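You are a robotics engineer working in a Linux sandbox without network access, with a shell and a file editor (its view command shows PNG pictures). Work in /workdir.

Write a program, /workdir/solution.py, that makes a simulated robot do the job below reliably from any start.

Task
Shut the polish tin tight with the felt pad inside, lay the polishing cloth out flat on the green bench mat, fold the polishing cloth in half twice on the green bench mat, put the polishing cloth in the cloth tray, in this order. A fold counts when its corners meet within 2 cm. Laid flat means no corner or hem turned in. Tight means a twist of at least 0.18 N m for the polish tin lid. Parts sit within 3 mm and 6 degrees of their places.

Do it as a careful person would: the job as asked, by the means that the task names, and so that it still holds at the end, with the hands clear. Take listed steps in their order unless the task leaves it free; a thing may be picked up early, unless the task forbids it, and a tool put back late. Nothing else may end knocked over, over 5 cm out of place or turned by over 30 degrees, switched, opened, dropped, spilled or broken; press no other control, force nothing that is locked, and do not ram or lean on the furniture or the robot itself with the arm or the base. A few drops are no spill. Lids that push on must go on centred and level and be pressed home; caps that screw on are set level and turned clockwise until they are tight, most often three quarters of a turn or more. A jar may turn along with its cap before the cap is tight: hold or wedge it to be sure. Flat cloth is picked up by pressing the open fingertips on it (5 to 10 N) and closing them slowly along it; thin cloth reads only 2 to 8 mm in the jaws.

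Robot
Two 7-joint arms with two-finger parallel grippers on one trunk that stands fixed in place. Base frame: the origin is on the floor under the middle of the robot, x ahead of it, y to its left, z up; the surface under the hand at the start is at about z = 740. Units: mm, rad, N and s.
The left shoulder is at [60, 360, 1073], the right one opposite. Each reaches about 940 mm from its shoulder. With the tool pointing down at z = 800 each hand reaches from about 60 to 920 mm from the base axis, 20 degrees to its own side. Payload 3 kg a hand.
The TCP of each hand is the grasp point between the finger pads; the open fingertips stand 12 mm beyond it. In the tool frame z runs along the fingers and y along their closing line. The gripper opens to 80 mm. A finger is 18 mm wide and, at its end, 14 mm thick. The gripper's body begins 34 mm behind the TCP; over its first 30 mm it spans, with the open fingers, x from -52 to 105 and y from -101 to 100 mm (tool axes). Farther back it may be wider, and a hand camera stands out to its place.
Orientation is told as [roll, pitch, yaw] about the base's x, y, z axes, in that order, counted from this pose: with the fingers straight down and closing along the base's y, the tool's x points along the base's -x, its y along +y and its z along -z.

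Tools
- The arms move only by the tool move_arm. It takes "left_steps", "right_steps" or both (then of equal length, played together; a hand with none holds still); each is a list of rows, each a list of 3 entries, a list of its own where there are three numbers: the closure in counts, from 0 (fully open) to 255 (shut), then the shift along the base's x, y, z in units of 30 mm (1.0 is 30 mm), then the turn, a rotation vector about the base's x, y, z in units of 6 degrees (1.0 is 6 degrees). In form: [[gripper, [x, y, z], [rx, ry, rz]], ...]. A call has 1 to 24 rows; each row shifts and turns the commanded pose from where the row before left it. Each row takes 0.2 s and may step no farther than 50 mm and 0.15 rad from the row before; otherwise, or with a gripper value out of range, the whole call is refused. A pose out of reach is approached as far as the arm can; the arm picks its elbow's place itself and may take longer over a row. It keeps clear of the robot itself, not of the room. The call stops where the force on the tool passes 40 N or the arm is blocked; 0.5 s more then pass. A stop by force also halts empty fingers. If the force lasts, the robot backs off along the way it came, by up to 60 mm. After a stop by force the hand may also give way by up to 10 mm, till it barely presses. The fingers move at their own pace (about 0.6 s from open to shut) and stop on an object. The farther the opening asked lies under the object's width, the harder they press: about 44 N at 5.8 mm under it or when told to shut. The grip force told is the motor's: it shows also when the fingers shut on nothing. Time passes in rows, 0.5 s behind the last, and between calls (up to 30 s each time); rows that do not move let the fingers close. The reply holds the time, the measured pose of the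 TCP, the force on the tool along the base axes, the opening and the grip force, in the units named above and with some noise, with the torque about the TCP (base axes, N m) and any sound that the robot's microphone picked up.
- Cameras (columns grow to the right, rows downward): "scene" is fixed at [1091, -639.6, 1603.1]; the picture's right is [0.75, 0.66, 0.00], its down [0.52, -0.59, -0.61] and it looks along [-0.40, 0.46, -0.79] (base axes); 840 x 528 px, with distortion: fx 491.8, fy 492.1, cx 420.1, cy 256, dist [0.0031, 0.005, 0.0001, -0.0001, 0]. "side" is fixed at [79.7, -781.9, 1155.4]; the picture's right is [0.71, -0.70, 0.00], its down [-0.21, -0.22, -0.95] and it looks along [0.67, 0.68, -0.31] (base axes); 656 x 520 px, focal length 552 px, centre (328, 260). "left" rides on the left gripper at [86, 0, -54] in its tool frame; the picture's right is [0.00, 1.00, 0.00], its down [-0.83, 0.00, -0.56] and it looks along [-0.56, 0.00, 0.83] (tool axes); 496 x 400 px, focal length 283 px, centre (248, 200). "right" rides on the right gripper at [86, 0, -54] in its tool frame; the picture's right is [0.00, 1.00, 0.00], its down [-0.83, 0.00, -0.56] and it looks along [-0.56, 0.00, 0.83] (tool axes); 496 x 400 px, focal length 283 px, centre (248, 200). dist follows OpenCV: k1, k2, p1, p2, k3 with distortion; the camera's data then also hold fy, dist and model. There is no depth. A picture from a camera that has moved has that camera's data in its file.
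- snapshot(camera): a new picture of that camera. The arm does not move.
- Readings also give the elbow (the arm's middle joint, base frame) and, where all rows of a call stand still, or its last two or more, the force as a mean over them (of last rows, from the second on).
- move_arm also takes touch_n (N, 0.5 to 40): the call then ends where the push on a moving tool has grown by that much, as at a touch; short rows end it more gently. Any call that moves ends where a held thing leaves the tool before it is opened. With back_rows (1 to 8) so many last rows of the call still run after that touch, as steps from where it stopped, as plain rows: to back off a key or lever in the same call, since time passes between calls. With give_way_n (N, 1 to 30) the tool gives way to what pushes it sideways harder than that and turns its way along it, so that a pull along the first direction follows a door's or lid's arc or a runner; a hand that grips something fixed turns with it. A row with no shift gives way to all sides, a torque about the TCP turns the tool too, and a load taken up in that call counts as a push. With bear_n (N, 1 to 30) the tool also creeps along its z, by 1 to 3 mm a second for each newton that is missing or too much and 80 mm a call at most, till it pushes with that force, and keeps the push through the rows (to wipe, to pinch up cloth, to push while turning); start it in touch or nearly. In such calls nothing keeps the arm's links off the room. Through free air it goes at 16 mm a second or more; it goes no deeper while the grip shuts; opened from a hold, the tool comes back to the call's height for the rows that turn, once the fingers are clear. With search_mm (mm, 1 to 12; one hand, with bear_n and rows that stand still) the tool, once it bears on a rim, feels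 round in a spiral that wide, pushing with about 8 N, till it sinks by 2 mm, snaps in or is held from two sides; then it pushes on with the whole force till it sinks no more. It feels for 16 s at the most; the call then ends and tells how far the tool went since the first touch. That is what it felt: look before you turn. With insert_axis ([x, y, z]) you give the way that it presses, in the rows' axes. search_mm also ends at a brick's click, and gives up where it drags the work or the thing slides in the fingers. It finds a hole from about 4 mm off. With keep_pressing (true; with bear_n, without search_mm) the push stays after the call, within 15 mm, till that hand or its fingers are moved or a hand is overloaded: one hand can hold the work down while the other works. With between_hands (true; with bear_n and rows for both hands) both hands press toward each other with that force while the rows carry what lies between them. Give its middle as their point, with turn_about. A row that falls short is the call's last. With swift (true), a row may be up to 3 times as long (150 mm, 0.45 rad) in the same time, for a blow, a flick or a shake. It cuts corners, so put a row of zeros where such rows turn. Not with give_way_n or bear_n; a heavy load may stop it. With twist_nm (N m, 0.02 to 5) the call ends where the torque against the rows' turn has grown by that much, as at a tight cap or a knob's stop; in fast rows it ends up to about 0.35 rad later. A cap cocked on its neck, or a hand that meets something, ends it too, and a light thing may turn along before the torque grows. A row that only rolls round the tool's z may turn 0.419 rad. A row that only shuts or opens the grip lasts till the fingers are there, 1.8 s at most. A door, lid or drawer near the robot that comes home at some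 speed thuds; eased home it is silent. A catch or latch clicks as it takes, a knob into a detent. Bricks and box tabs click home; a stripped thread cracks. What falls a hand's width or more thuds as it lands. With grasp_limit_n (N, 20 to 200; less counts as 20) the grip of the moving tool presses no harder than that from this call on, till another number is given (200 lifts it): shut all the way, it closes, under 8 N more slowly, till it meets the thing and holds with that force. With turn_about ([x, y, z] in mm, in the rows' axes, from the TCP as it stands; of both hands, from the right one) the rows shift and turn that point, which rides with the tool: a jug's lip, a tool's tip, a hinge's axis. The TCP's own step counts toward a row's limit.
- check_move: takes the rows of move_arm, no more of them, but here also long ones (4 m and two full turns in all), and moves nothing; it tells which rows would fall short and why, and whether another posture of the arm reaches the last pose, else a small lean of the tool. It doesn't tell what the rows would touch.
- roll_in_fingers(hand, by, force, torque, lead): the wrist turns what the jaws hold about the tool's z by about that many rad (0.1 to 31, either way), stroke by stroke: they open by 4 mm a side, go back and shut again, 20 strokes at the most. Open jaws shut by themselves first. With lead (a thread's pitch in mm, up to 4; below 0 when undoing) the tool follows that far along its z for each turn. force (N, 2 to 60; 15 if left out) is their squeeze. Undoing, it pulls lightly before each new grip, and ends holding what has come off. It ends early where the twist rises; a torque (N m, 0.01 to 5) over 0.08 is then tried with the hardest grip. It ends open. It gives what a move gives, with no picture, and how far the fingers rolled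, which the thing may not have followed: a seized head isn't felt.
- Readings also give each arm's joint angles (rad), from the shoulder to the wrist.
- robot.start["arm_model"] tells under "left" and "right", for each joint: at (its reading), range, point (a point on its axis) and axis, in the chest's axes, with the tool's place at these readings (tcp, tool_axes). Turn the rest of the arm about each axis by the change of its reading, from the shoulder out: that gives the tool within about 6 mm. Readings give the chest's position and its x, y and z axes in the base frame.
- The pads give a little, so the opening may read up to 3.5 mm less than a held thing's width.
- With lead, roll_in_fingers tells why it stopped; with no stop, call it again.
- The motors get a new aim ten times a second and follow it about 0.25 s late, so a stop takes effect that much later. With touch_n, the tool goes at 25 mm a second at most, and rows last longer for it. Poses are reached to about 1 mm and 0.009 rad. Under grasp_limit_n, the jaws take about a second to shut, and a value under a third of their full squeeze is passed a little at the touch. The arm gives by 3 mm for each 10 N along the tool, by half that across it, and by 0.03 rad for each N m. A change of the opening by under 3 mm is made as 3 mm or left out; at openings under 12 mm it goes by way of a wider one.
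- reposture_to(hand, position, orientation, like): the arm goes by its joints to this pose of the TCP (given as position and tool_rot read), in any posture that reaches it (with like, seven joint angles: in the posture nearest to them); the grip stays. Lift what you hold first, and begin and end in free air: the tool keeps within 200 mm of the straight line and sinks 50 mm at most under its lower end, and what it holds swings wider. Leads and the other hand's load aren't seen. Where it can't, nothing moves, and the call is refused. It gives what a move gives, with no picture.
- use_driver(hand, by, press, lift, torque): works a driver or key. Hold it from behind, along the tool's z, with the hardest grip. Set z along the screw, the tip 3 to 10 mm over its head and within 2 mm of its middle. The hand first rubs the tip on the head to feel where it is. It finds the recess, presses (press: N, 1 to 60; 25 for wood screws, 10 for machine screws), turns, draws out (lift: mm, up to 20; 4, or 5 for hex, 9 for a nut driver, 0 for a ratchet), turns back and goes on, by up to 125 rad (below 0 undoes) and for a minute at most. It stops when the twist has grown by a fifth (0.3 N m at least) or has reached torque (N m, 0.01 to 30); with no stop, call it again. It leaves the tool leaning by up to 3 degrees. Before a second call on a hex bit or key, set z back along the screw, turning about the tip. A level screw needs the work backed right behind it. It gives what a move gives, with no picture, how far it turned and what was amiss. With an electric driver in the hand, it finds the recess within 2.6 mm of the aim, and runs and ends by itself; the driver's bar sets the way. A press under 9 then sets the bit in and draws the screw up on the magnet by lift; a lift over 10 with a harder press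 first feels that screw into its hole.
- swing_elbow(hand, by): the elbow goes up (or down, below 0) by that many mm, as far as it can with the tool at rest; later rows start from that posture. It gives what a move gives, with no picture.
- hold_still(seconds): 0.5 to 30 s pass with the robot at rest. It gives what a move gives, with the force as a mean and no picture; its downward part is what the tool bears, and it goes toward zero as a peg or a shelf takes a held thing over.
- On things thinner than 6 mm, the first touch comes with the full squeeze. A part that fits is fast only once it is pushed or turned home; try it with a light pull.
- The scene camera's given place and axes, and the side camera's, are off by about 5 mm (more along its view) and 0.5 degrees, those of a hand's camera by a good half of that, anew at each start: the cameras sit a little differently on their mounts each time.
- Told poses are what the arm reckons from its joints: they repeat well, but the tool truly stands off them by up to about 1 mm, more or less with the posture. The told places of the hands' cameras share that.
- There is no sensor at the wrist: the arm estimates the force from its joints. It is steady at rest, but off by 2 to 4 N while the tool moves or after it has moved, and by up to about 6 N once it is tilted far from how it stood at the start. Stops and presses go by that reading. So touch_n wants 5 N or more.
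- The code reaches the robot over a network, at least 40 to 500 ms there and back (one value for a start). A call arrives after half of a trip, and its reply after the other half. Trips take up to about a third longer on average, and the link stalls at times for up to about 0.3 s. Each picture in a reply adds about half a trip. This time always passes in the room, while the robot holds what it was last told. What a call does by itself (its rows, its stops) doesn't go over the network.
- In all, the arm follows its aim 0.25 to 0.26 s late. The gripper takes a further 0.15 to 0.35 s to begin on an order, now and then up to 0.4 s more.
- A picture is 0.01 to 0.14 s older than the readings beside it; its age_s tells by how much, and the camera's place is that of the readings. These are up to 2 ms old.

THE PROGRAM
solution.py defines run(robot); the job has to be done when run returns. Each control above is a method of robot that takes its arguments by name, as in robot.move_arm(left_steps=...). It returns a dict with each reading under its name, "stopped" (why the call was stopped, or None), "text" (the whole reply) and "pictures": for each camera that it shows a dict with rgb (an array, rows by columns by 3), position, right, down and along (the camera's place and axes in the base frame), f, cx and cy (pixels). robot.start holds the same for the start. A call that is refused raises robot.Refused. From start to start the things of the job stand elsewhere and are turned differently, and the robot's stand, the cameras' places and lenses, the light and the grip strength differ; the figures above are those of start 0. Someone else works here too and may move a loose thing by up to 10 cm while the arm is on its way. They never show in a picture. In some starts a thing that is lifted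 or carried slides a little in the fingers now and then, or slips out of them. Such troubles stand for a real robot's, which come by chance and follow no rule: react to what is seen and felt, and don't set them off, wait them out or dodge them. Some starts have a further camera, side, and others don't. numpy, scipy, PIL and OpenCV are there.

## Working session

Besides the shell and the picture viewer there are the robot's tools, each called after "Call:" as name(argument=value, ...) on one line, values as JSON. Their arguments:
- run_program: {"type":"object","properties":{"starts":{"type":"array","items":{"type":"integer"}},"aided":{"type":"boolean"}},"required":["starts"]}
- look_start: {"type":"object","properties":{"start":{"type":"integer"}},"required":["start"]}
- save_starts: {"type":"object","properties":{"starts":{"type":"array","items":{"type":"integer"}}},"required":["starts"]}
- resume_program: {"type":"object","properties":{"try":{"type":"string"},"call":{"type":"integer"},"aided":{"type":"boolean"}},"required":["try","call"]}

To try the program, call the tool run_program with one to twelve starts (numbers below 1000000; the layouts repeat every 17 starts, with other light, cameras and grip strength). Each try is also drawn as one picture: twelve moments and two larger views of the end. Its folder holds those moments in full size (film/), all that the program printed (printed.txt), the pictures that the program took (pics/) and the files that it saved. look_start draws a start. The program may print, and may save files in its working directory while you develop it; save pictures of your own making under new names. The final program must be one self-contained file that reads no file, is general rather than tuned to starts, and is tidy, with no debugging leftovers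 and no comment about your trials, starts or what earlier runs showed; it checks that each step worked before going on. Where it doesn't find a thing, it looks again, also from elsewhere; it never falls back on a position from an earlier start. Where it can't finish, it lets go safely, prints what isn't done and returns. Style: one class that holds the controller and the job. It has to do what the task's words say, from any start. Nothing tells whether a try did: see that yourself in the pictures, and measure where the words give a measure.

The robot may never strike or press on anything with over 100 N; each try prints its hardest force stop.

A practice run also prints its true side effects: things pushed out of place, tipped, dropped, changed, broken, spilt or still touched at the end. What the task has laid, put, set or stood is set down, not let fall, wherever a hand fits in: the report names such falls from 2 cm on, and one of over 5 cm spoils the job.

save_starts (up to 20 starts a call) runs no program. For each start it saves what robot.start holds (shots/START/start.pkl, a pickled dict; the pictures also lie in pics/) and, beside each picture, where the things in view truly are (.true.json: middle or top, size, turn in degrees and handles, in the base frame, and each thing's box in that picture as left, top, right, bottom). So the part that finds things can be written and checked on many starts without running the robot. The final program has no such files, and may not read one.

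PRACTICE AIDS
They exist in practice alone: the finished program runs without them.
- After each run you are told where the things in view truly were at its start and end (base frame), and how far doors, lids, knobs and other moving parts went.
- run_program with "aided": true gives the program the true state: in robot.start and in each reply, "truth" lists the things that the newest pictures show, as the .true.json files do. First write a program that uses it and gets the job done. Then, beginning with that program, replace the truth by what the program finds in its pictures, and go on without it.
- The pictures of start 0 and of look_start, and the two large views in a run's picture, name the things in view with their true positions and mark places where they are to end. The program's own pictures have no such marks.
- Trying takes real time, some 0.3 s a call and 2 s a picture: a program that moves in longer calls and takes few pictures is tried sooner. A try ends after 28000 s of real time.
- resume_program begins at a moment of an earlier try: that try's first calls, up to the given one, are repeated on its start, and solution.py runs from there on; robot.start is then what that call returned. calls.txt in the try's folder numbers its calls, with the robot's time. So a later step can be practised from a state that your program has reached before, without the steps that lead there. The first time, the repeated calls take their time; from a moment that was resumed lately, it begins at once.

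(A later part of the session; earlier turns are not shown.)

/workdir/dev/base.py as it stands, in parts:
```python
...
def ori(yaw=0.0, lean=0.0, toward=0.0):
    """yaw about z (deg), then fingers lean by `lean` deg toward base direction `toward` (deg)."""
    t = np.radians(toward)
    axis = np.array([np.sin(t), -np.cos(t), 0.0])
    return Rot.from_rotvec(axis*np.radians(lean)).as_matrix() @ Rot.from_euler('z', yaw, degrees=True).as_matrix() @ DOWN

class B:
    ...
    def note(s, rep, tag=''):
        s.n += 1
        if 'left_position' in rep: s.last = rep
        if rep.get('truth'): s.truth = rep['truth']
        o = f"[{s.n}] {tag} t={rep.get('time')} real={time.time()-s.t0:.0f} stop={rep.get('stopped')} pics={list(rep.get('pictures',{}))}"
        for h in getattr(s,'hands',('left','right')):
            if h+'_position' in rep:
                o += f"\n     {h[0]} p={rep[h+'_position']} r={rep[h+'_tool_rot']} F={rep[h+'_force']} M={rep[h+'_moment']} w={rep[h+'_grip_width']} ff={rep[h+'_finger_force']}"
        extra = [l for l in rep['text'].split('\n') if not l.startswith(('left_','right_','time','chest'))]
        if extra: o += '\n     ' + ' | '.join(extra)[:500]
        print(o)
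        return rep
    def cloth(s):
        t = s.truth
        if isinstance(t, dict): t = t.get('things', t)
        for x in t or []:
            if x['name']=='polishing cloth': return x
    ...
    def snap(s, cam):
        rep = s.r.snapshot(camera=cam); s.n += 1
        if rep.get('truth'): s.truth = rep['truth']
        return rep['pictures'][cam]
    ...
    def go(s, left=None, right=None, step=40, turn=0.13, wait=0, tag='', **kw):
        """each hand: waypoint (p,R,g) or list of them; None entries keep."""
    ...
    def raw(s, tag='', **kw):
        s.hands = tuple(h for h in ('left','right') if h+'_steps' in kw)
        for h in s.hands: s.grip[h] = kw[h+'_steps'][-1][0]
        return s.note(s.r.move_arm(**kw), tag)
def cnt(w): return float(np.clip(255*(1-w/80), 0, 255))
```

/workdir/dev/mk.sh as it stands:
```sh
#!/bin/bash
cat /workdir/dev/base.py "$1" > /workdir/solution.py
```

```bash
cd /workdir; ls -R runs/002_start0; cat runs/002_start0/calls.txt; head -30 runs/002_start0/printed.txt
cat > dev/mont.py <<'EOF'
import sys, cv2, numpy as np
def mont(files, out, cols=2, scale=1.0, label=True):
    ims=[]
    for f in files:
        im=cv2.imread(f) if isinstance(f,str) else f
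        im=cv2.resize(im,None,fx=scale,fy=scale,interpolation=cv2.INTER_CUBIC if scale>1 else cv2.INTER_AREA)
        if label and isinstance(f,str): cv2.putText(im,f.split('/')[-1],(4,14),0,0.5,(0,255,255),1)
        ims.append(im)
    H=max(i.shape[0] for i in ims); W=max(i.shape[1] for i in ims)
    rows=(len(ims)+cols-1)//cols
    o=np.zeros((rows*H,cols*W,3),np.uint8)
    for k,im in enumerate(ims):
        o[k//cols*H:k//cols*H+im.shape[0],k%cols*W:k%cols*W+im.shape[1]]=im
    cv2.imwrite(out,o)
if __name__=='__main__':
    mont(sys.argv[4:], sys.argv[1], int(sys.argv[2]), float(sys.argv[3]))
EOF
python3 dev/mont.py v/m.png 2 1.6 $(ls runs/002_start0/pics/*.png | grep -v 000_)
```

```text
runs/002_start0:
calls.txt
film
film.png
pics
printed.txt
solution.py

runs/002_start0/film:
00_0s.png
01_0s.png
02_0s.png
03_7s.png
04_7s.png
05_7s.png
06_7s.png
07_7s.png
08_7s.png
09_8s.png
10_8s.png
11_8s.png

runs/002_start0/pics:
000_left.json
000_left.png
000_right.json
000_right.png
000_scene.json
000_scene.png
000_side.json
000_side.png
002_left.json
002_left.png
003_right.json
003_right.png
005_right.json
005_right.png
008_right.json
008_right.png
010_right.json
010_right.png
1 2.0 s move_arm
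2 2.1 s snapshot
3 2.2 s snapshot
4 4.5 s move_arm
5 4.5 s snapshot
6 6.5 s move_arm
7 6.6 s snapshot
8 8.2 s move_arm
9 8.3 s snapshot
10 8.4 s check_move
<class 'list'> [{"name": "polish tin", "centre": [675.0, 250.0, 760.0], "size": [56.0, 56.0, 40.0], "yaw": -78.0, "tilt": 0, "foot_top_z": [740.0, 780.0]}, {"name": "felt pad", "centre": [795.0, 379.0, 746.0], "size": [42.0, 42.0, 12.0], "yaw": -65.0, "tilt": 0, "foot_top_z": [740.0, 752.0]}, {"name": "polish tin lid", "centre": [816.0, 239.0, 746.0], "size": [58.0, 58.0, 12.0], "yaw": -101.0, "tilt": 0, "foot_top_z": [740.0, 752.0]}, {"name": "polishing cloth", "centre": [765.0, -29.0, 759.0], "corners": [[660.0, 30.0, 745.0], [696.0, -147.0, 745.0], [876.0, -73.0, 768.0], [822.0, 87.0, 745.0]], "top_z": 794.0, "own_corners": [[660.0, 30.0, 745.0], [696.0, -147.0, 745.0], [853.0, -97.0, 745.0], [822.0, 87.0, 745.0]], "lies_open": 0.33}, {"name": "green bench mat", "top": [765.0, -50.0, 744.0], "size": [430.0, 410.0], "yaw": -90.0}, {"name": "cloth tray", "top": [765.0, -415.0, 744.0], "size": [229.0, 229.0], "yaw": -90.0}, {"name": "cloth tray", "centre": [765.0, -415.0, 755.0], "size": [235.0, 235.0, 30.0], "yaw": -90.0, "tilt": 0, "foot_top_z": [740.0, 770.0]}]
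[1]  t=2.0 real=1 stop=None pics=[]
     l p=[655.0, 269.4, 860.8] r=[0.0, -0.002, 0.004] F=[-0.4, -1.1, 1.9] M=[0.09, -0.17, 0.03] w=80.0 ff=0.0
     r p=[700.1, -59.4, 900.2] r=[-0.002, 0.0, 0.0] F=[-0.5, 1.0, 1.0] M=[-0.02, 0.02, -0.09] w=80.0 ff=0.1
     left joints allow a turn about the tool's z of: [4.363, -2.443] | right joints allow a turn about the tool's z of: [1.92, -4.538]
dict_keys(['stopped', 'text', 'time', 'left_position', 'left_tool_rot', 'left_force', 'left_moment', 'left_grip_width', 'left_finger_force', 'left_joint angles', 'left_elbow', 'right_position', 'right_tool_rot', 'right_force', 'right_moment', 'right_grip_width', 'right_finger_force', 'right_joint angles', 'right_elbow', "left joints allow a turn about the tool's z of", "right joints allow a turn about the tool's z of", 'chest position', 'chest axes', 'truth', 'pictures'])
time: 2.0
left_position: [655.0, 269.4, 860.8]
left_tool_rot: [0.0, -0.002, 0.004]
left_force: [-0.4, -1.1, 1.9]
left_moment: [0.09, -0.17, 0.03]
left_grip_width: 80.0
left_finger_force: 0.0
left_joint angles: [0.086, 0.457, 0.068, 2.025, -0.049, 0.658, 0.185]
left_elbow: [271.9, 335.9, 1319.7]
right_position: [700.1, -59.4, 900.2]
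right_tool_rot: [-0.002, 0.0, 0.0]
right_force: [-0.5, 1.0, 1.0]
right_moment: [-0.02, 0.02, -0.09]
right_grip_width: 80.0
right_finger_force: 0.1
right_joint angles: [0.339, 0.679, 0.126, 1.531, -0.099, 0.939, 0.496]
right_elbow: [304.0, -263.1, 1267.9]
left joints allow a turn about the tool's z of: [4.363, -2.443]
right joints allow a turn about the tool's z of: [1.92, -4.538]
chest position: [-0.3, -0.4, 1073.0]
chest axes: [[1.0, 0.0, 0.0003], [0.0, 1.0, 0.0002], [-0.0003, -0.0002, 1.0]]
dict_keys(['stopped', 'text', 'taken', 'truth', 'pictures']) taken
[3]  t=4.5 real=3 stop=None pics=[]
     l p=[600.6, 400.3, 949.0] r=[0.0, 0.007, -0.007] F=[0.5, -1.1, 1.6] M=[0.09, -0.04, 0.07] w=80.0 ff=0.0
```

View /workdir/v/m.png

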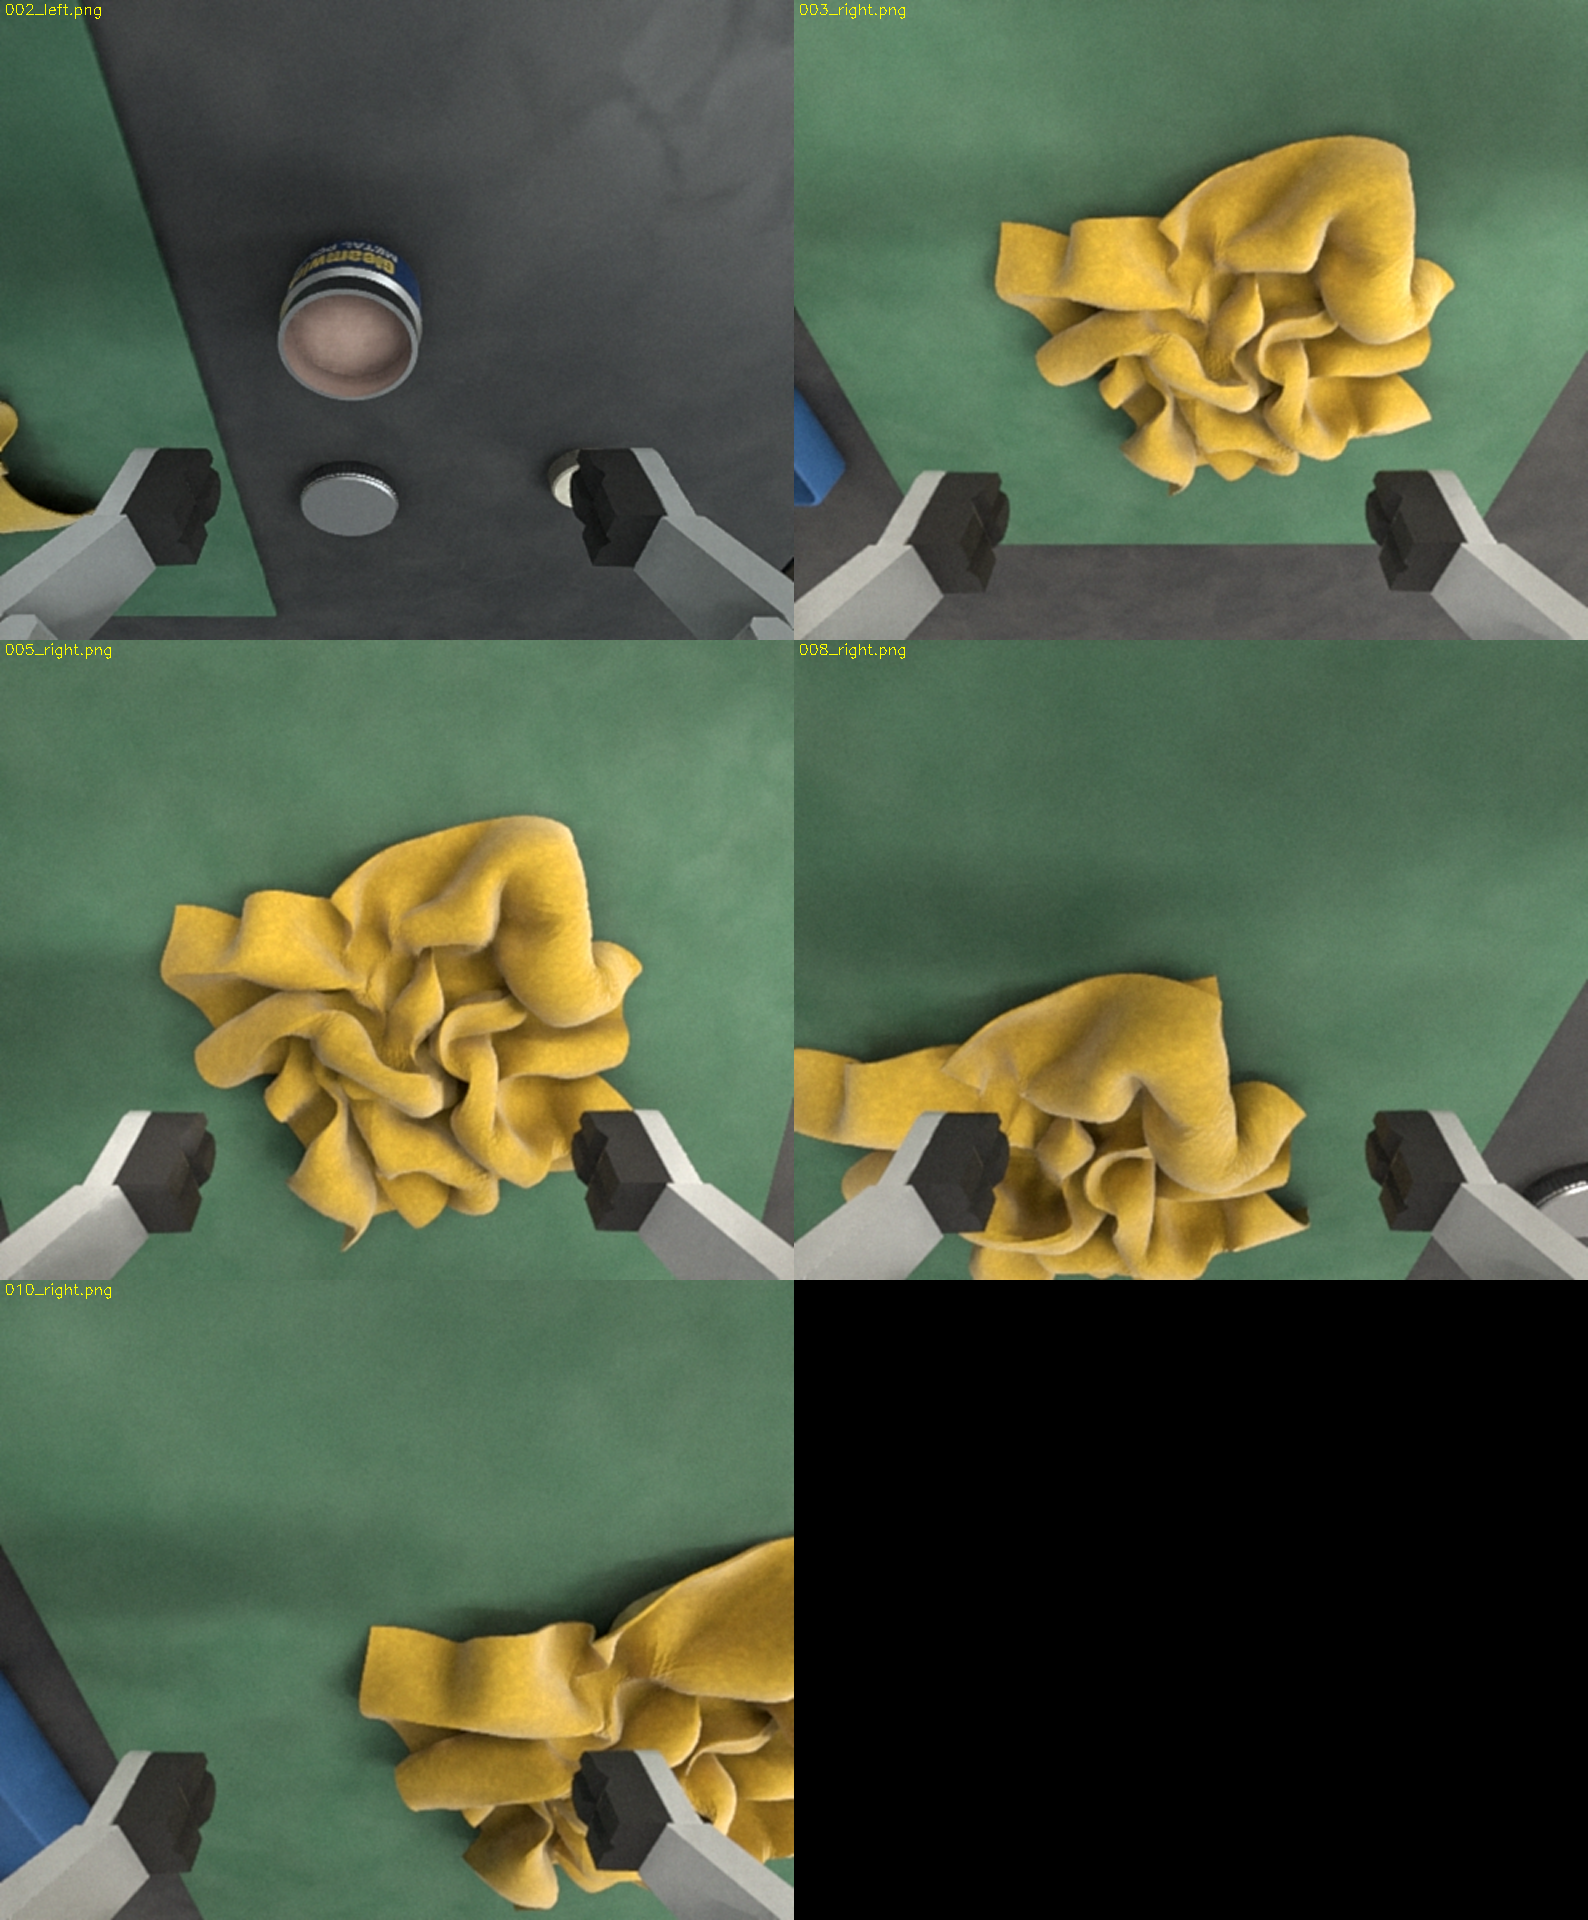

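```bash
cd /workdir/dev && cat >> base.py <<'EOF'
def show(b, cam='scene'):
    b.snap(cam); c = b.cloth()
    print('   CLOTH', None if c is None else {k: c[k] for k in c if k not in ('name','corners')})
def pinch(b, targets, w=40, force=7, z0=765, rows=10):
    """targets: hand -> (xy, R)"""
    b.go(**{h: [([*xy, max(z0+40, 0)], R, cnt(w)), ([*xy, z0], R, cnt(w))] for h, (xy, R) in targets.items()}, tag='over')
    for h, (xy, R) in targets.items():
        b.go(**{h: ([*xy, 748], R, cnt(w))}, step=3, touch_n=5, tag='touch')
        g0 = cnt(w)
        b.raw(**{h+'_steps': [[g0,[0,0,0],[0,0,0]]]*3 + [[g0+(255-g0)*(i+1)/rows,[0,0,0],[0,0,0]] for i in range(rows)]+[[255,[0,0,0],[0,0,0]]]*2}, bear_n=force, tag='pinch')
EOF
cat > e2.py <<'EOF'
def run(robot):
    b = B(robot)
    b.go(right=([690,-140,850], ori(), 0))
    pinch(b, {'right': ([708,-138], ori())})
    b.snap('right')
    b.go(right=([708,-138,790], None, None), step=15)
    b.snap('right'); show(b)
    b.go(right=([690,-200,790], None, None), step=15)
    show(b)
    b.go(left=([650,30,850], ori(), 0))
    b.snap('left')
    A = np.array(b.cloth()['own_corners'][0])
    pinch(b, {'left': (A[:2]+[12,-8], ori())})
    b.go(left=([A[0],A[1],790], None, None), step=15)
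    b.snap('left'); show(b)
    b.go(left=([680,70,950], None, None), right=([680,-170,950], None, None), step=20)
    show(b); b.snap('side')
    b.go(left=([680,80,1090], None, None), right=([680,-180,1090], None, None), step=20)
    show(b); b.snap('side')
EOF
./mk.sh e2.py
```

```text
(no output)
```

Call:
run_program(starts=[0], aided=true)

```text
start 0: the program ran to its end; ended at 35 s after 24 calls; force stops 0; side effects: polish cloth is still touched; picture: runs/003_start0/film.png
truly, at the start (base frame, mm): polish tin middle [675.0, 250.0, 760.0], turned -78.0 degrees; felt pad middle [795.0, 379.0, 746.0], turned -65.0 degrees; polish tin lid middle [816.0, 239.0, 746.0], turned -101.0 degrees; polishing cloth middle [765.0, -29.0, 759.0], its own corners [[660.0, 30.0, 745.0], [696.0, -147.0, 745.0], [853.0, -97.0, 745.0], [822.0, 87.0, 745.0]], 33% lying open; green bench mat top [765.0, -50.0, 744.0], turned -90.0 degrees; cloth tray top [765.0, -415.0, 744.0], turned -90.0 degrees; cloth tray middle [765.0, -415.0, 755.0], turned -90.0 degrees
truly, at the end (base frame, mm): polish tin middle [675.0, 250.0, 760.0], turned -78.0 degrees; felt pad middle [795.0, 379.0, 746.0], turned -65.0 degrees; polish tin lid middle [816.0, 239.0, 746.0], turned -101.0 degrees; polishing cloth middle [696.0, 68.0, 932.0], its own corners [[691.0, 79.0, 1035.0], [671.0, 110.0, 867.0], [672.0, 12.0, 745.0], [698.0, 110.0, 824.0]], 12% lying open; green bench mat top [765.0, -50.0, 744.0], turned -90.0 degrees; cloth tray top [765.0, -415.0, 744.0], turned -90.0 degrees; cloth tray middle [765.0, -415.0, 755.0], turned -90.0 degrees
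  l p=[672.3, 22.3, 765.0] r=[0.0, -0.001, -0.007] F=[0.2, -0.5, 0.3] M=[0.05, 0.01, 0.13] w=40.0 ff=0.2
     left joints allow a turn about the tool's z of: [4.712, -1.92]
[14] touch t=18.9 real=28 stop=stopped in row 4 (left hand): the force on the tool changed by as much as was asked; the commanded pose now lies on the row's line, as far along as the tool got pics=[]
     l p=[672.6, 22.4, 760.5] r=[-0.002, -0.002, -0.005] F=[-0.2, -0.8, 3.5] M=[-0.04, -0.02, 0.06] w=40.0 ff=0.2
     left joints allow a turn about the tool's z of: [4.712, -1.92] | stopped in row 4 (left hand): the force on the tool changed by as much as was asked; the commanded pose now lies on the row's line, as far along as the tool got
[15] pinch t=28.1 real=51 stop=None pics=[]
     l p=[672.2, 19.9, 760.4] r=[-0.005, -0.002, -0.007] F=[0.4, -3.1, 7.0] M=[-0.12, 0.02, 0.22] w=2.9 ff=43.9
     left joints allow a turn about the tool's z of: [4.712, -1.92]
[16]  t=29.3 real=54 stop=None pics=[]
     l p=[659.7, 32.3, 786.4] r=[-0.003, 0.0, 0.0] F=[0.9, -1.5, 0.2] M=[0.17, 0.06, 0.01] w=2.7 ff=44.3
     left joints allow a turn about the tool's z of: [4.712, -1.92]
   CLOTH {'centre': [759.0, -25.0, 762.0], 'top_z': 804.0, 'own_corners': [[652.0, 34.0, 772.0], [692.0, -155.0, 745.0], [853.0, -97.0, 745.0], [823.0, 88.0, 746.0]], 'lies_open': 0.38}
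[19]  t=32.0 real=64 stop=None pics=[]
     l p=[680.6, 71.0, 949.7] r=[-0.003, 0.001, 0.0] F=[0.4, -1.2, -1.0] M=[0.05, -0.08, 0.03] w=2.7 ff=44.0
     r p=[679.5, -169.9, 950.0] r=[0.003, -0.003, -0.005] F=[0.8, 0.7, -0.5] M=[-0.06, 0.3, 0.07] w=0.0 ff=34.3
     left joints allow a turn about the tool's z of: [4.538, -1.745] | right joints allow a turn about the tool's z of: [1.92, -4.538]
   CLOTH {'centre': [740.0, 26.0, 820.0], 'top_z': 968.0, 'own_corners': [[704.0, 69.0, 893.0], [646.0, 20.0, 745.0], [841.0, -99.0, 750.0], [815.0, 119.0, 745.0]], 'lies_open': 0.3}
[22]  t=34.4 real=72 stop=None pics=[]
     l p=[679.6, 79.1, 1090.3] r=[-0.003, 0.0, 0.0] F=[0.4, -0.7, 0.0] M=[0.06, -0.05, 0.02] w=2.7 ff=44.1
     r p=[680.8, -180.4, 1090.0] r=[0.003, -0.003, -0.005] F=[-0.8, 1.2, 0.6] M=[-0.17, -0.09, 0.0] w=0.0 ff=33.8
     left joints allow a turn about the tool's z of: [4.363, -1.745] | right joints allow a turn about the tool's z of: [1.745, -4.014]
   CLOTH {'centre': [694.0, 69.0, 932.0], 'top_z': 1108.0, 'own_corners': [[695.0, 79.0, 1034.0], [683.0, 120.0, 868.0], [672.0, 12.0, 745.0], [700.0, 107.0, 824.0]], 'lies_open': 0.12}
```

```bash
cd /workdir; R=$(ls -d runs/* | tail -1); cat $R/printed.txt | grep -v "joints allow"; python3 dev/mont.py v/m.png 3 0.8 $(ls $R/pics/*.png | grep -v 000_)
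```

```text
[1]  t=1.9 real=1 stop=None pics=[]
     r p=[690.0, -140.4, 850.6] r=[-0.002, 0.0, 0.0] F=[-0.9, 1.2, 0.9] M=[-0.08, 0.04, -0.05] w=80.0 ff=0.1
[2] over t=3.1 real=2 stop=None pics=[]
     r p=[708.2, -137.7, 765.4] r=[0.0, 0.0, 0.0] F=[-1.9, 0.8, 2.9] M=[0.01, -0.04, 0.07] w=40.0 ff=0.0
[3] touch t=4.4 real=4 stop=stopped in row 4 (right hand): the force on the tool changed by as much as was asked; the commanded pose now lies on the row's line, as far along as the tool got pics=[]
     r p=[708.3, -138.0, 759.4] r=[0.0, 0.0, 0.0] F=[-0.5, -0.4, 2.6] M=[0.05, 0.16, 0.06] w=40.0 ff=0.0
[4] pinch t=10.4 real=13 stop=None pics=[]
     r p=[709.2, -137.0, 759.1] r=[0.007, -0.005, -0.006] F=[-1.9, 1.2, 7.9] M=[-0.04, -0.03, 0.07] w=0.0 ff=34.3
[6]  t=11.8 real=17 stop=None pics=[]
     r p=[707.0, -138.6, 786.1] r=[0.003, -0.002, -0.005] F=[0.8, 0.7, 0.6] M=[-0.04, 0.2, 0.0] w=0.0 ff=34.2
   CLOTH {'centre': [765.0, -31.0, 759.0], 'top_z': 795.0, 'own_corners': [[660.0, 30.0, 745.0], [693.0, -153.0, 745.0], [853.0, -97.0, 745.0], [822.0, 87.0, 745.0]], 'lies_open': 0.34}
[9]  t=13.6 real=20 stop=None pics=[]
     r p=[689.7, -200.4, 790.2] r=[0.005, -0.003, -0.005] F=[-0.3, 0.6, 0.6] M=[0.04, 0.01, 0.11] w=0.0 ff=33.7
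   CLOTH {'centre': [765.0, -31.0, 759.0], 'top_z': 795.0, 'own_corners': [[660.0, 30.0, 745.0], [693.0, -153.0, 745.0], [853.0, -97.0, 745.0], [822.0, 87.0, 745.0]], 'lies_open': 0.34}
[11]  t=15.9 real=22 stop=None pics=[]
     l p=[649.7, 29.3, 849.8] r=[0.002, 0.0, 0.004] F=[-0.8, -0.5, 1.0] M=[0.03, -0.1, 0.07] w=80.0 ff=0.1
[13] over t=17.4 real=25 stop=None pics=[]
     l p=[672.3, 22.3, 765.0] r=[0.0, -0.001, -0.007] F=[0.2, -0.5, 0.3] M=[0.05, 0.01, 0.13] w=40.0 ff=0.2
[14] touch t=18.9 real=28 stop=stopped in row 4 (left hand): the force on the tool changed by as much as was asked; the commanded pose now lies on the row's line, as far along as the tool got pics=[]
     l p=[672.6, 22.4, 760.5] r=[-0.002, -0.002, -0.005] F=[-0.2, -0.8, 3.5] M=[-0.04, -0.02, 0.06] w=40.0 ff=0.2
[15] pinch t=28.1 real=51 stop=None pics=[]
     l p=[672.2, 19.9, 760.4] r=[-0.005, -0.002, -0.007] F=[0.4, -3.1, 7.0] M=[-0.12, 0.02, 0.22] w=2.9 ff=43.9
[16]  t=29.3 real=54 stop=None pics=[]
     l p=[659.7, 32.3, 786.4] r=[-0.003, 0.0, 0.0] F=[0.9, -1.5, 0.2] M=[0.17, 0.06, 0.01] w=2.7 ff=44.3
   CLOTH {'centre': [759.0, -25.0, 762.0], 'top_z': 804.0, 'own_corners': [[652.0, 34.0, 772.0], [692.0, -155.0, 745.0], [853.0, -97.0, 745.0], [823.0, 88.0, 746.0]], 'lies_open': 0.38}
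[19]  t=32.0 real=64 stop=None pics=[]
     l p=[680.6, 71.0, 949.7] r=[-0.003, 0.001, 0.0] F=[0.4, -1.2, -1.0] M=[0.05, -0.08, 0.03] w=2.7 ff=44.0
     r p=[679.5, -169.9, 950.0] r=[0.003, -0.003, -0.005] F=[0.8, 0.7, -0.5] M=[-0.06, 0.3, 0.07] w=0.0 ff=34.3
   CLOTH {'centre': [740.0, 26.0, 820.0], 'top_z': 968.0, 'own_corners': [[704.0, 69.0, 893.0], [646.0, 20.0, 745.0], [841.0, -99.0, 750.0], [815.0, 119.0, 745.0]], 'lies_open': 0.3}
[22]  t=34.4 real=72 stop=None pics=[]
     l p=[679.6, 79.1, 1090.3] r=[-0.003, 0.0, 0.0] F=[0.4, -0.7, 0.0] M=[0.06, -0.05, 0.02] w=2.7 ff=44.1
     r p=[680.8, -180.4, 1090.0] r=[0.003, -0.003, -0.005] F=[-0.8, 1.2, 0.6] M=[-0.17, -0.09, 0.0] w=0.0 ff=33.8
   CLOTH {'centre': [694.0, 69.0, 932.0], 'top_z': 1108.0, 'own_corners': [[695.0, 79.0, 1034.0], [683.0, 120.0, 868.0], [672.0, 12.0, 745.0], [700.0, 107.0, 824.0]], 'lies_open': 0.12}
```

View /workdir/v/m.png

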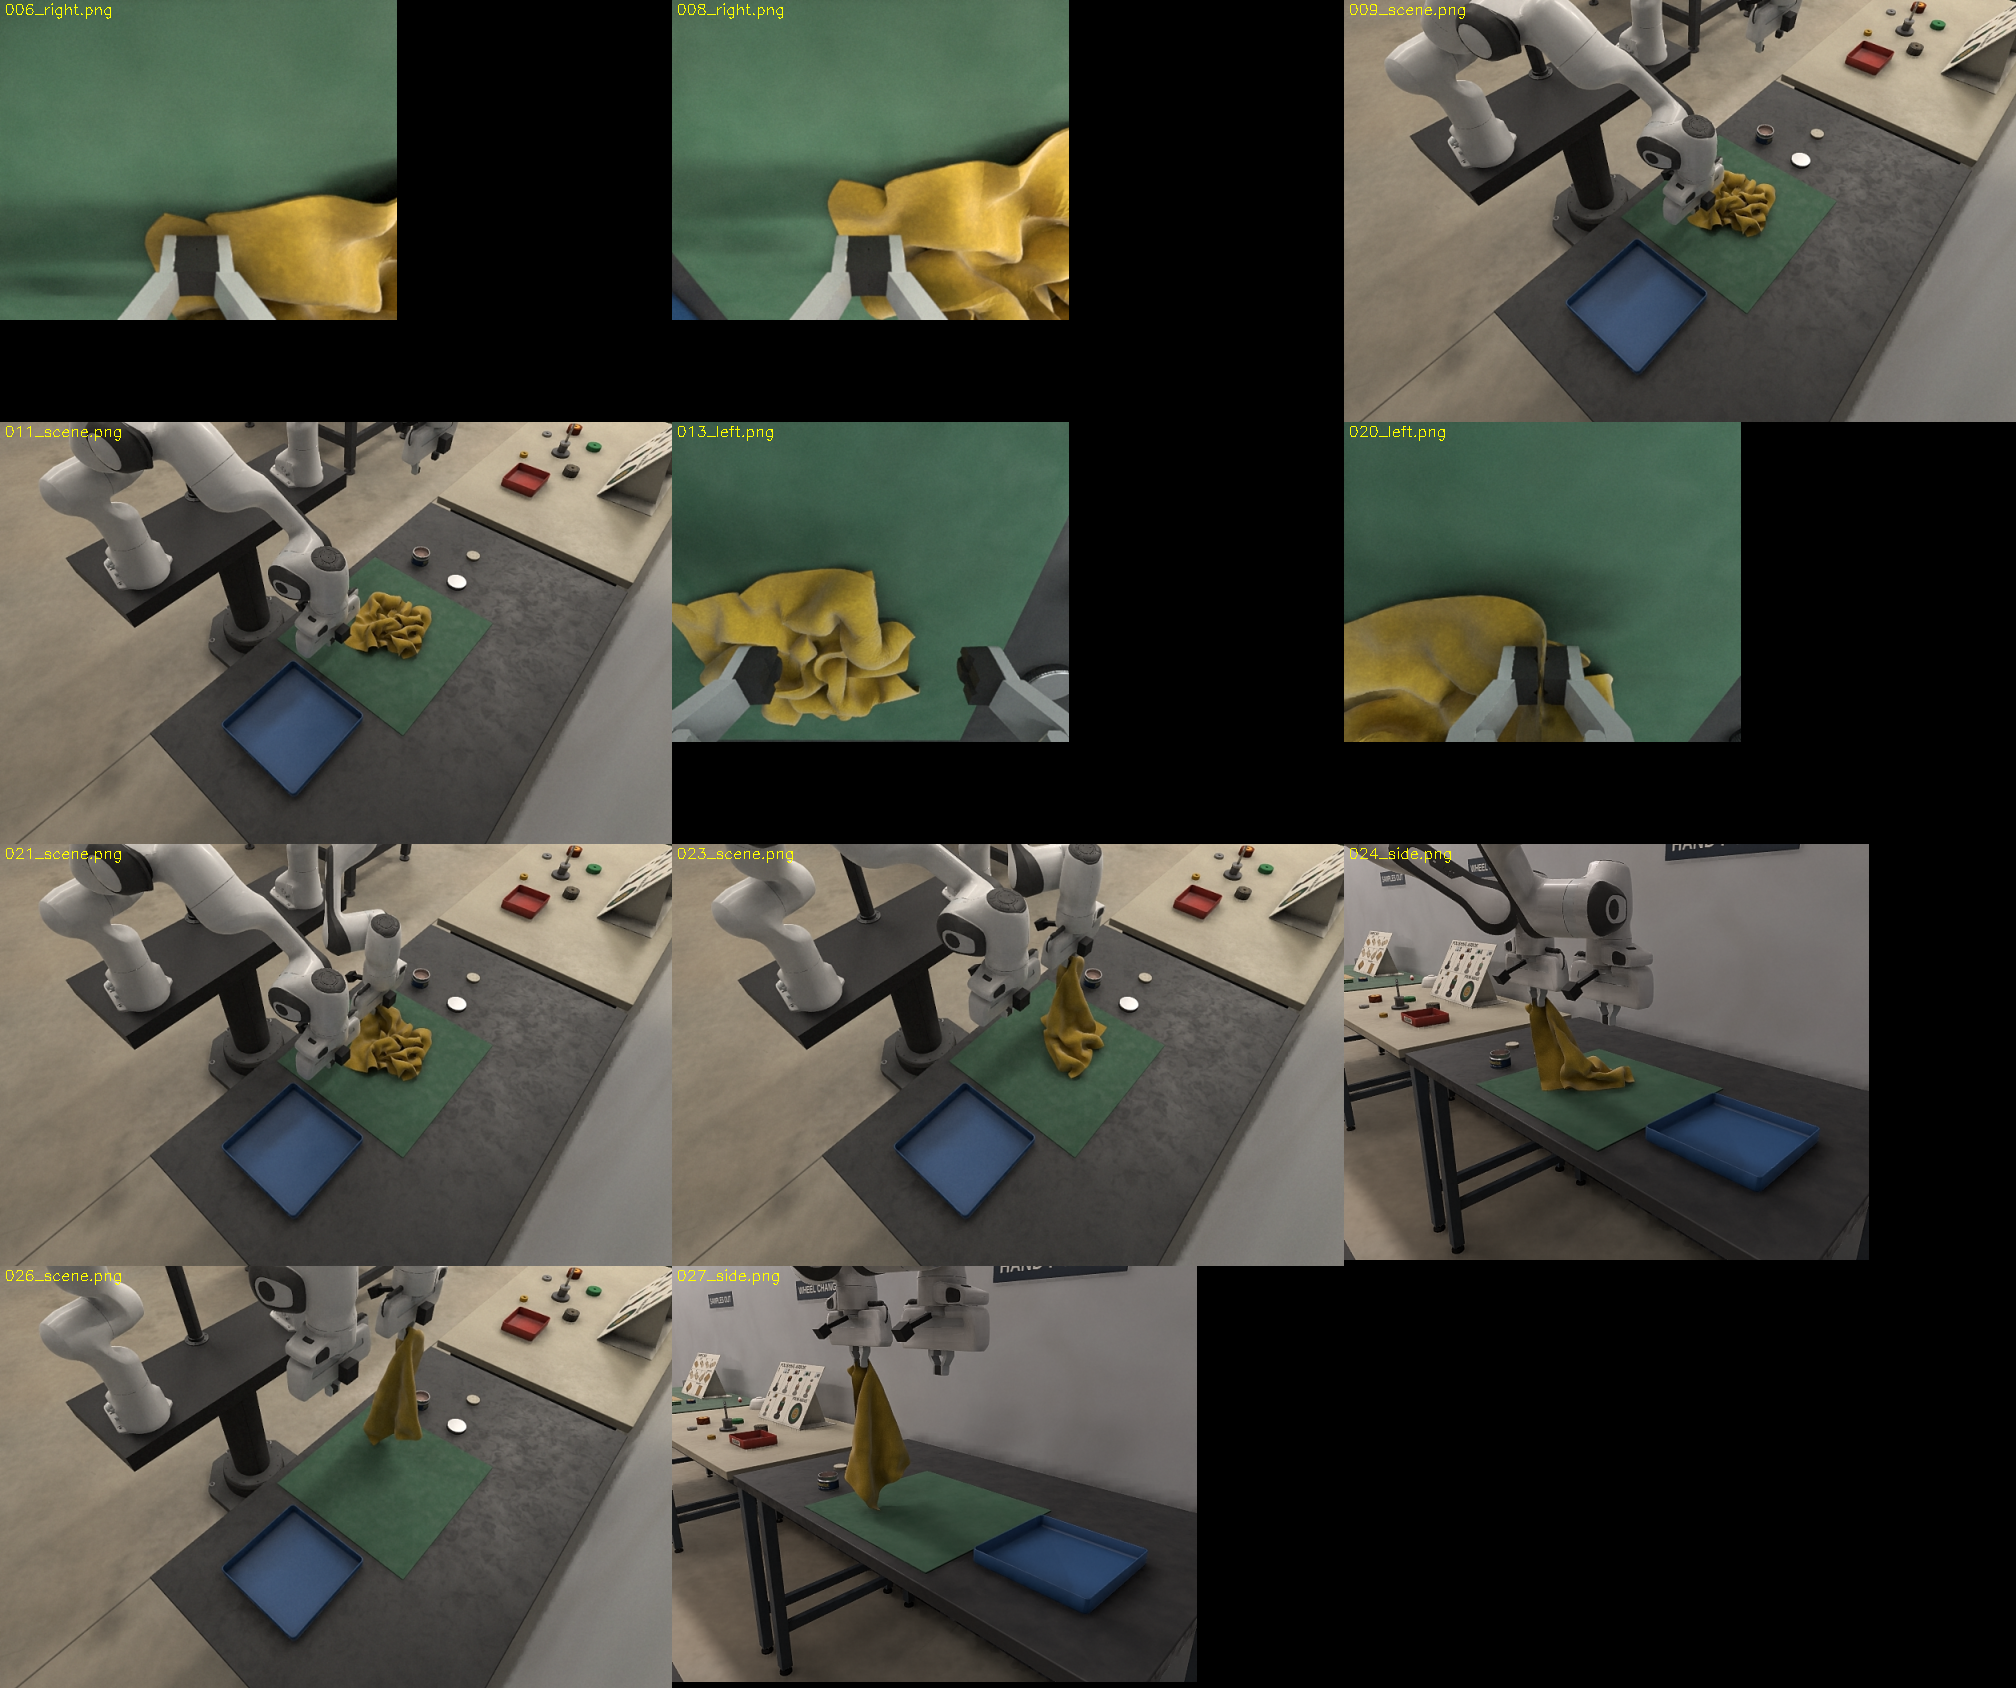

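```bash
cd /workdir/dev && python3 - <<'EOF'
s=open('base.py').read()
s=s.replace("""if not l.startswith(('left_','right_','time','chest'))]""","""if not l.startswith(('left_','right_','time','chest','left joints','right joints','stopped in'))]""")
s=s.replace("stop={rep.get('stopped')} pics={list(rep.get('pictures',{}))}","stop={str(rep.get('stopped'))[:70]}")
open('base.py','w').write(s)
EOF
cat > last.sh <<'EOF'
#!/bin/bash
# last.sh cols scale
cd /workdir; R=$(ls -d runs/* | tail -1); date; echo $R; python3 dev/mont.py v/m.png ${1:-4} ${2:-0.6} $(ls $R/pics/*.png | grep -v 000_)
EOF
chmod +x last.sh
cat > e3.py <<'EOF'
def run(robot):
    b = B(robot)
    b.go(right=([690,-140,850], ori(), 0))
    pinch(b, {'right': ([709,-120], ori())}, rows=6)
    b.go(right=([690,-180,790], None, None), step=15)
    b.snap('right'); show(b)
    b.go(left=([650,60,850], ori(), 0))
    b.snap('left')
    A = np.array(b.cloth()['own_corners'][0])
    pinch(b, {'left': (A[:2]+[8,-8], ori())}, rows=6)
    b.go(left=([A[0],A[1]+20,790], None, None), step=15)
    b.snap('left'); show(b)
    b.go(left=([700,60,1080], None, None), right=([700,-160,1080], None, None), step=30)
    b.snap('side')
    b.go(left=([700,110,1080], None, None), right=([700,-210,1080], None, None), step=3, touch_n=5)
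    show(b); b.snap('side')
EOF
./mk.sh e3.py
```

```text
(no output)
```

Call:
run_program(starts=[0], aided=true)

```text
start 0: the program ran to its end; ended at 37 s after 20 calls; force stops 0; side effects: polish cloth is still touched; picture: runs/004_start0/film.png
truly, at the start (base frame, mm): polish tin middle [675.0, 250.0, 760.0], turned -78.0 degrees; felt pad middle [795.0, 379.0, 746.0], turned -65.0 degrees; polish tin lid middle [816.0, 239.0, 746.0], turned -101.0 degrees; polishing cloth middle [765.0, -29.0, 759.0], its own corners [[660.0, 30.0, 745.0], [696.0, -147.0, 745.0], [853.0, -97.0, 745.0], [822.0, 87.0, 745.0]], 33% lying open; green bench mat top [765.0, -50.0, 744.0], turned -90.0 degrees; cloth tray top [765.0, -415.0, 744.0], turned -90.0 degrees; cloth tray middle [765.0, -415.0, 755.0], turned -90.0 degrees
truly, at the end (base frame, mm): polish tin middle [675.0, 250.0, 760.0], turned -78.0 degrees; felt pad middle [795.0, 379.0, 746.0], turned -65.0 degrees; polish tin lid middle [816.0, 239.0, 746.0], turned -101.0 degrees; polishing cloth middle [728.0, -186.0, 884.0], its own corners [[734.0, -238.0, 786.0], [706.0, -220.0, 1047.0], [683.0, -254.0, 809.0], [780.0, -40.0, 745.0]], 24% lying open; green bench mat top [765.0, -50.0, 744.0], turned -90.0 degrees; cloth tray top [765.0, -415.0, 744.0], turned -90.0 degrees; cloth tray middle [765.0, -415.0, 755.0], turned -90.0 degrees
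0 ff=0.1
[2] over t=3.3 real=2 stop=None
     r p=[708.4, -120.3, 764.5] r=[0.0, 0.0, 0.0] F=[0.2, 1.2, 0.2] M=[-0.04, 0.06, 0.03] w=40.0 ff=0.0
[3] touch t=4.7 real=4 stop=stopped in row 4 (right hand): the force on the tool changed by as muc
     r p=[709.1, -120.5, 758.8] r=[0.0, 0.0, 0.0] F=[0.4, 3.0, 0.9] M=[-0.26, 0.17, 0.14] w=40.0 ff=0.0
[4] pinch t=14.1 real=22 stop=None
     r p=[709.3, -120.2, 758.6] r=[0.002, -0.004, 0.003] F=[-3.6, -0.1, 8.9] M=[0.04, 0.22, -0.02] w=6.6 ff=8.5
[5]  t=15.7 real=26 stop=None
     r p=[689.6, -180.1, 786.7] r=[0.002, -0.002, -0.003] F=[-0.7, 2.1, 0.1] M=[-0.21, 0.12, 0.03] w=2.4 ff=43.9
   CLOTH {'centre': [762.0, -44.0, 762.0], 'top_z': 798.0, 'own_corners': [[660.0, 30.0, 745.0], [696.0, -191.0, 753.0], [853.0, -97.0, 745.0], [822.0, 87.0, 745.0]], 'lies_open': 0.39}
[8]  t=18.1 real=32 stop=None
     l p=[650.5, 60.1, 850.2] r=[0.002, 0.0, 0.004] F=[0.3, -0.2, 1.6] M=[-0.09, -0.04, 0.05] w=80.0 ff=0.1
[10] over t=19.5 real=35 stop=None
     l p=[666.9, 21.3, 765.5] r=[-0.002, 0.0, -0.006] F=[-0.2, -1.1, 1.5] M=[0.06, 0.01, 0.04] w=40.0 ff=0.6
[11] touch t=20.9 real=38 stop=stopped in row 4 (left hand): the force on the tool changed by as much
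     l p=[668.1, 21.9, 760.1] r=[-0.002, -0.002, -0.006] F=[-0.2, -1.1, 2.0] M=[0.03, -0.07, 0.02] w=40.0 ff=0.1
[12] pinch t=28.7 real=54 stop=None
     l p=[667.9, 20.9, 759.6] r=[-0.011, -0.007, -0.003] F=[0.9, -2.2, 6.3] M=[-0.12, -0.08, 0.02] w=0.0 ff=21.1
[13]  t=29.9 real=57 stop=None
     l p=[659.7, 51.2, 786.2] r=[-0.005, -0.002, -0.003] F=[0.8, -1.7, -0.4] M=[0.14, 0.01, 0.14] w=0.0 ff=21.4
   CLOTH {'centre': [761.0, -43.0, 760.0], 'top_z': 797.0, 'own_corners': [[658.0, 30.0, 745.0], [696.0, -191.0, 753.0], [853.0, -97.0, 745.0], [823.0, 87.0, 745.0]], 'lies_open': 0.38}
[16]  t=32.7 real=66 stop=None
     l p=[699.6, 60.5, 1080.4] r=[-0.005, 0.0, -0.003] F=[-0.2, -0.6, 0.4] M=[0.05, -0.19, 0.05] w=0.0 ff=21.5
     r p=[700.0, -160.5, 1080.3] r=[0.002, 0.0, -0.005] F=[0.6, 0.0, 0.3] M=[-0.03, 0.13, 0.03] w=2.4 ff=44.8
[18]  t=36.8 real=76 stop=None
     l p=[700.4, 108.9, 1080.6] r=[-0.005, -0.002, -0.003] F=[0.2, -1.6, 1.3] M=[0.15, -0.16, 0.06] w=0.0 ff=21.7
     r p=[699.7, -209.6, 1080.9] r=[0.002, -0.002, -0.005] F=[1.4, 1.2, 2.0] M=[-0.1, 0.3, 0.03] w=2.4 ff=43.7
   CLOTH {'centre': [729.0, -186.0, 884.0], 'top_z': 1083.0, 'own_corners': [[734.0, -241.0, 786.0], [706.0, -220.0, 1047.0], [685.0, -259.0, 809.0], [780.0, -40.0, 745.0]], 'lies_open': 0.24}
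```

```bash
/workdir/dev/last.sh 4 0.6; cd /workdir; head -22 $(ls -d runs/* | tail -1)/printed.txt
```

```text
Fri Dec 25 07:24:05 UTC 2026
runs/004_start0
[1]  t=1.9 real=1 stop=None
     r p=[690.2, -139.6, 850.8] r=[-0.002, 0.0, 0.0] F=[-0.7, 1.7, 1.0] M=[-0.09, 0.03, -0.04] w=80.0 ff=0.1
[2] over t=3.3 real=2 stop=None
     r p=[708.4, -120.3, 764.5] r=[0.0, 0.0, 0.0] F=[0.2, 1.2, 0.2] M=[-0.04, 0.06, 0.03] w=40.0 ff=0.0
[3] touch t=4.7 real=4 stop=stopped in row 4 (right hand): the force on the tool changed by as muc
     r p=[709.1, -120.5, 758.8] r=[0.0, 0.0, 0.0] F=[0.4, 3.0, 0.9] M=[-0.26, 0.17, 0.14] w=40.0 ff=0.0
[4] pinch t=14.1 real=22 stop=None
     r p=[709.3, -120.2, 758.6] r=[0.002, -0.004, 0.003] F=[-3.6, -0.1, 8.9] M=[0.04, 0.22, -0.02] w=6.6 ff=8.5
[5]  t=15.7 real=26 stop=None
     r p=[689.6, -180.1, 786.7] r=[0.002, -0.002, -0.003] F=[-0.7, 2.1, 0.1] M=[-0.21, 0.12, 0.03] w=2.4 ff=43.9
   CLOTH {'centre': [762.0, -44.0, 762.0], 'top_z': 798.0, 'own_corners': [[660.0, 30.0, 745.0], [696.0, -191.0, 753.0], [853.0, -97.0, 745.0], [822.0, 87.0, 745.0]], 'lies_open': 0.39}
[8]  t=18.1 real=32 stop=None
     l p=[650.5, 60.1, 850.2] r=[0.002, 0.0, 0.004] F=[0.3, -0.2, 1.6] M=[-0.09, -0.04, 0.05] w=80.0 ff=0.1
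[10] over t=19.5 real=35 stop=None
     l p=[666.9, 21.3, 765.5] r=[-0.002, 0.0, -0.006] F=[-0.2, -1.1, 1.5] M=[0.06, 0.01, 0.04] w=40.0 ff=0.6
[11] touch t=20.9 real=38 stop=stopped in row 4 (left hand): the force on the tool changed by as much
     l p=[668.1, 21.9, 760.1] r=[-0.002, -0.002, -0.006] F=[-0.2, -1.1, 2.0] M=[0.03, -0.07, 0.02] w=40.0 ff=0.1
[12] pinch t=28.7 real=54 stop=None
     l p=[667.9, 20.9, 759.6] r=[-0.011, -0.007, -0.003] F=[0.9, -2.2, 6.3] M=[-0.12, -0.08, 0.02] w=0.0 ff=21.1
[13]  t=29.9 real=57 stop=None
     l p=[659.7, 51.2, 786.2] r=[-0.005, -0.002, -0.003] F=[0.8, -1.7, -0.4] M=[0.14, 0.01, 0.14] w=0.0 ff=21.4
   CLOTH {'centre': [761.0, -43.0, 760.0], 'top_z': 797.0, 'own_corners': [[658.0, 30.0, 745.0], [696.0, -191.0, 753.0], [853.0, -97.0, 745.0], [823.0, 87.0, 745.0]], 'lies_open': 0.38}
```

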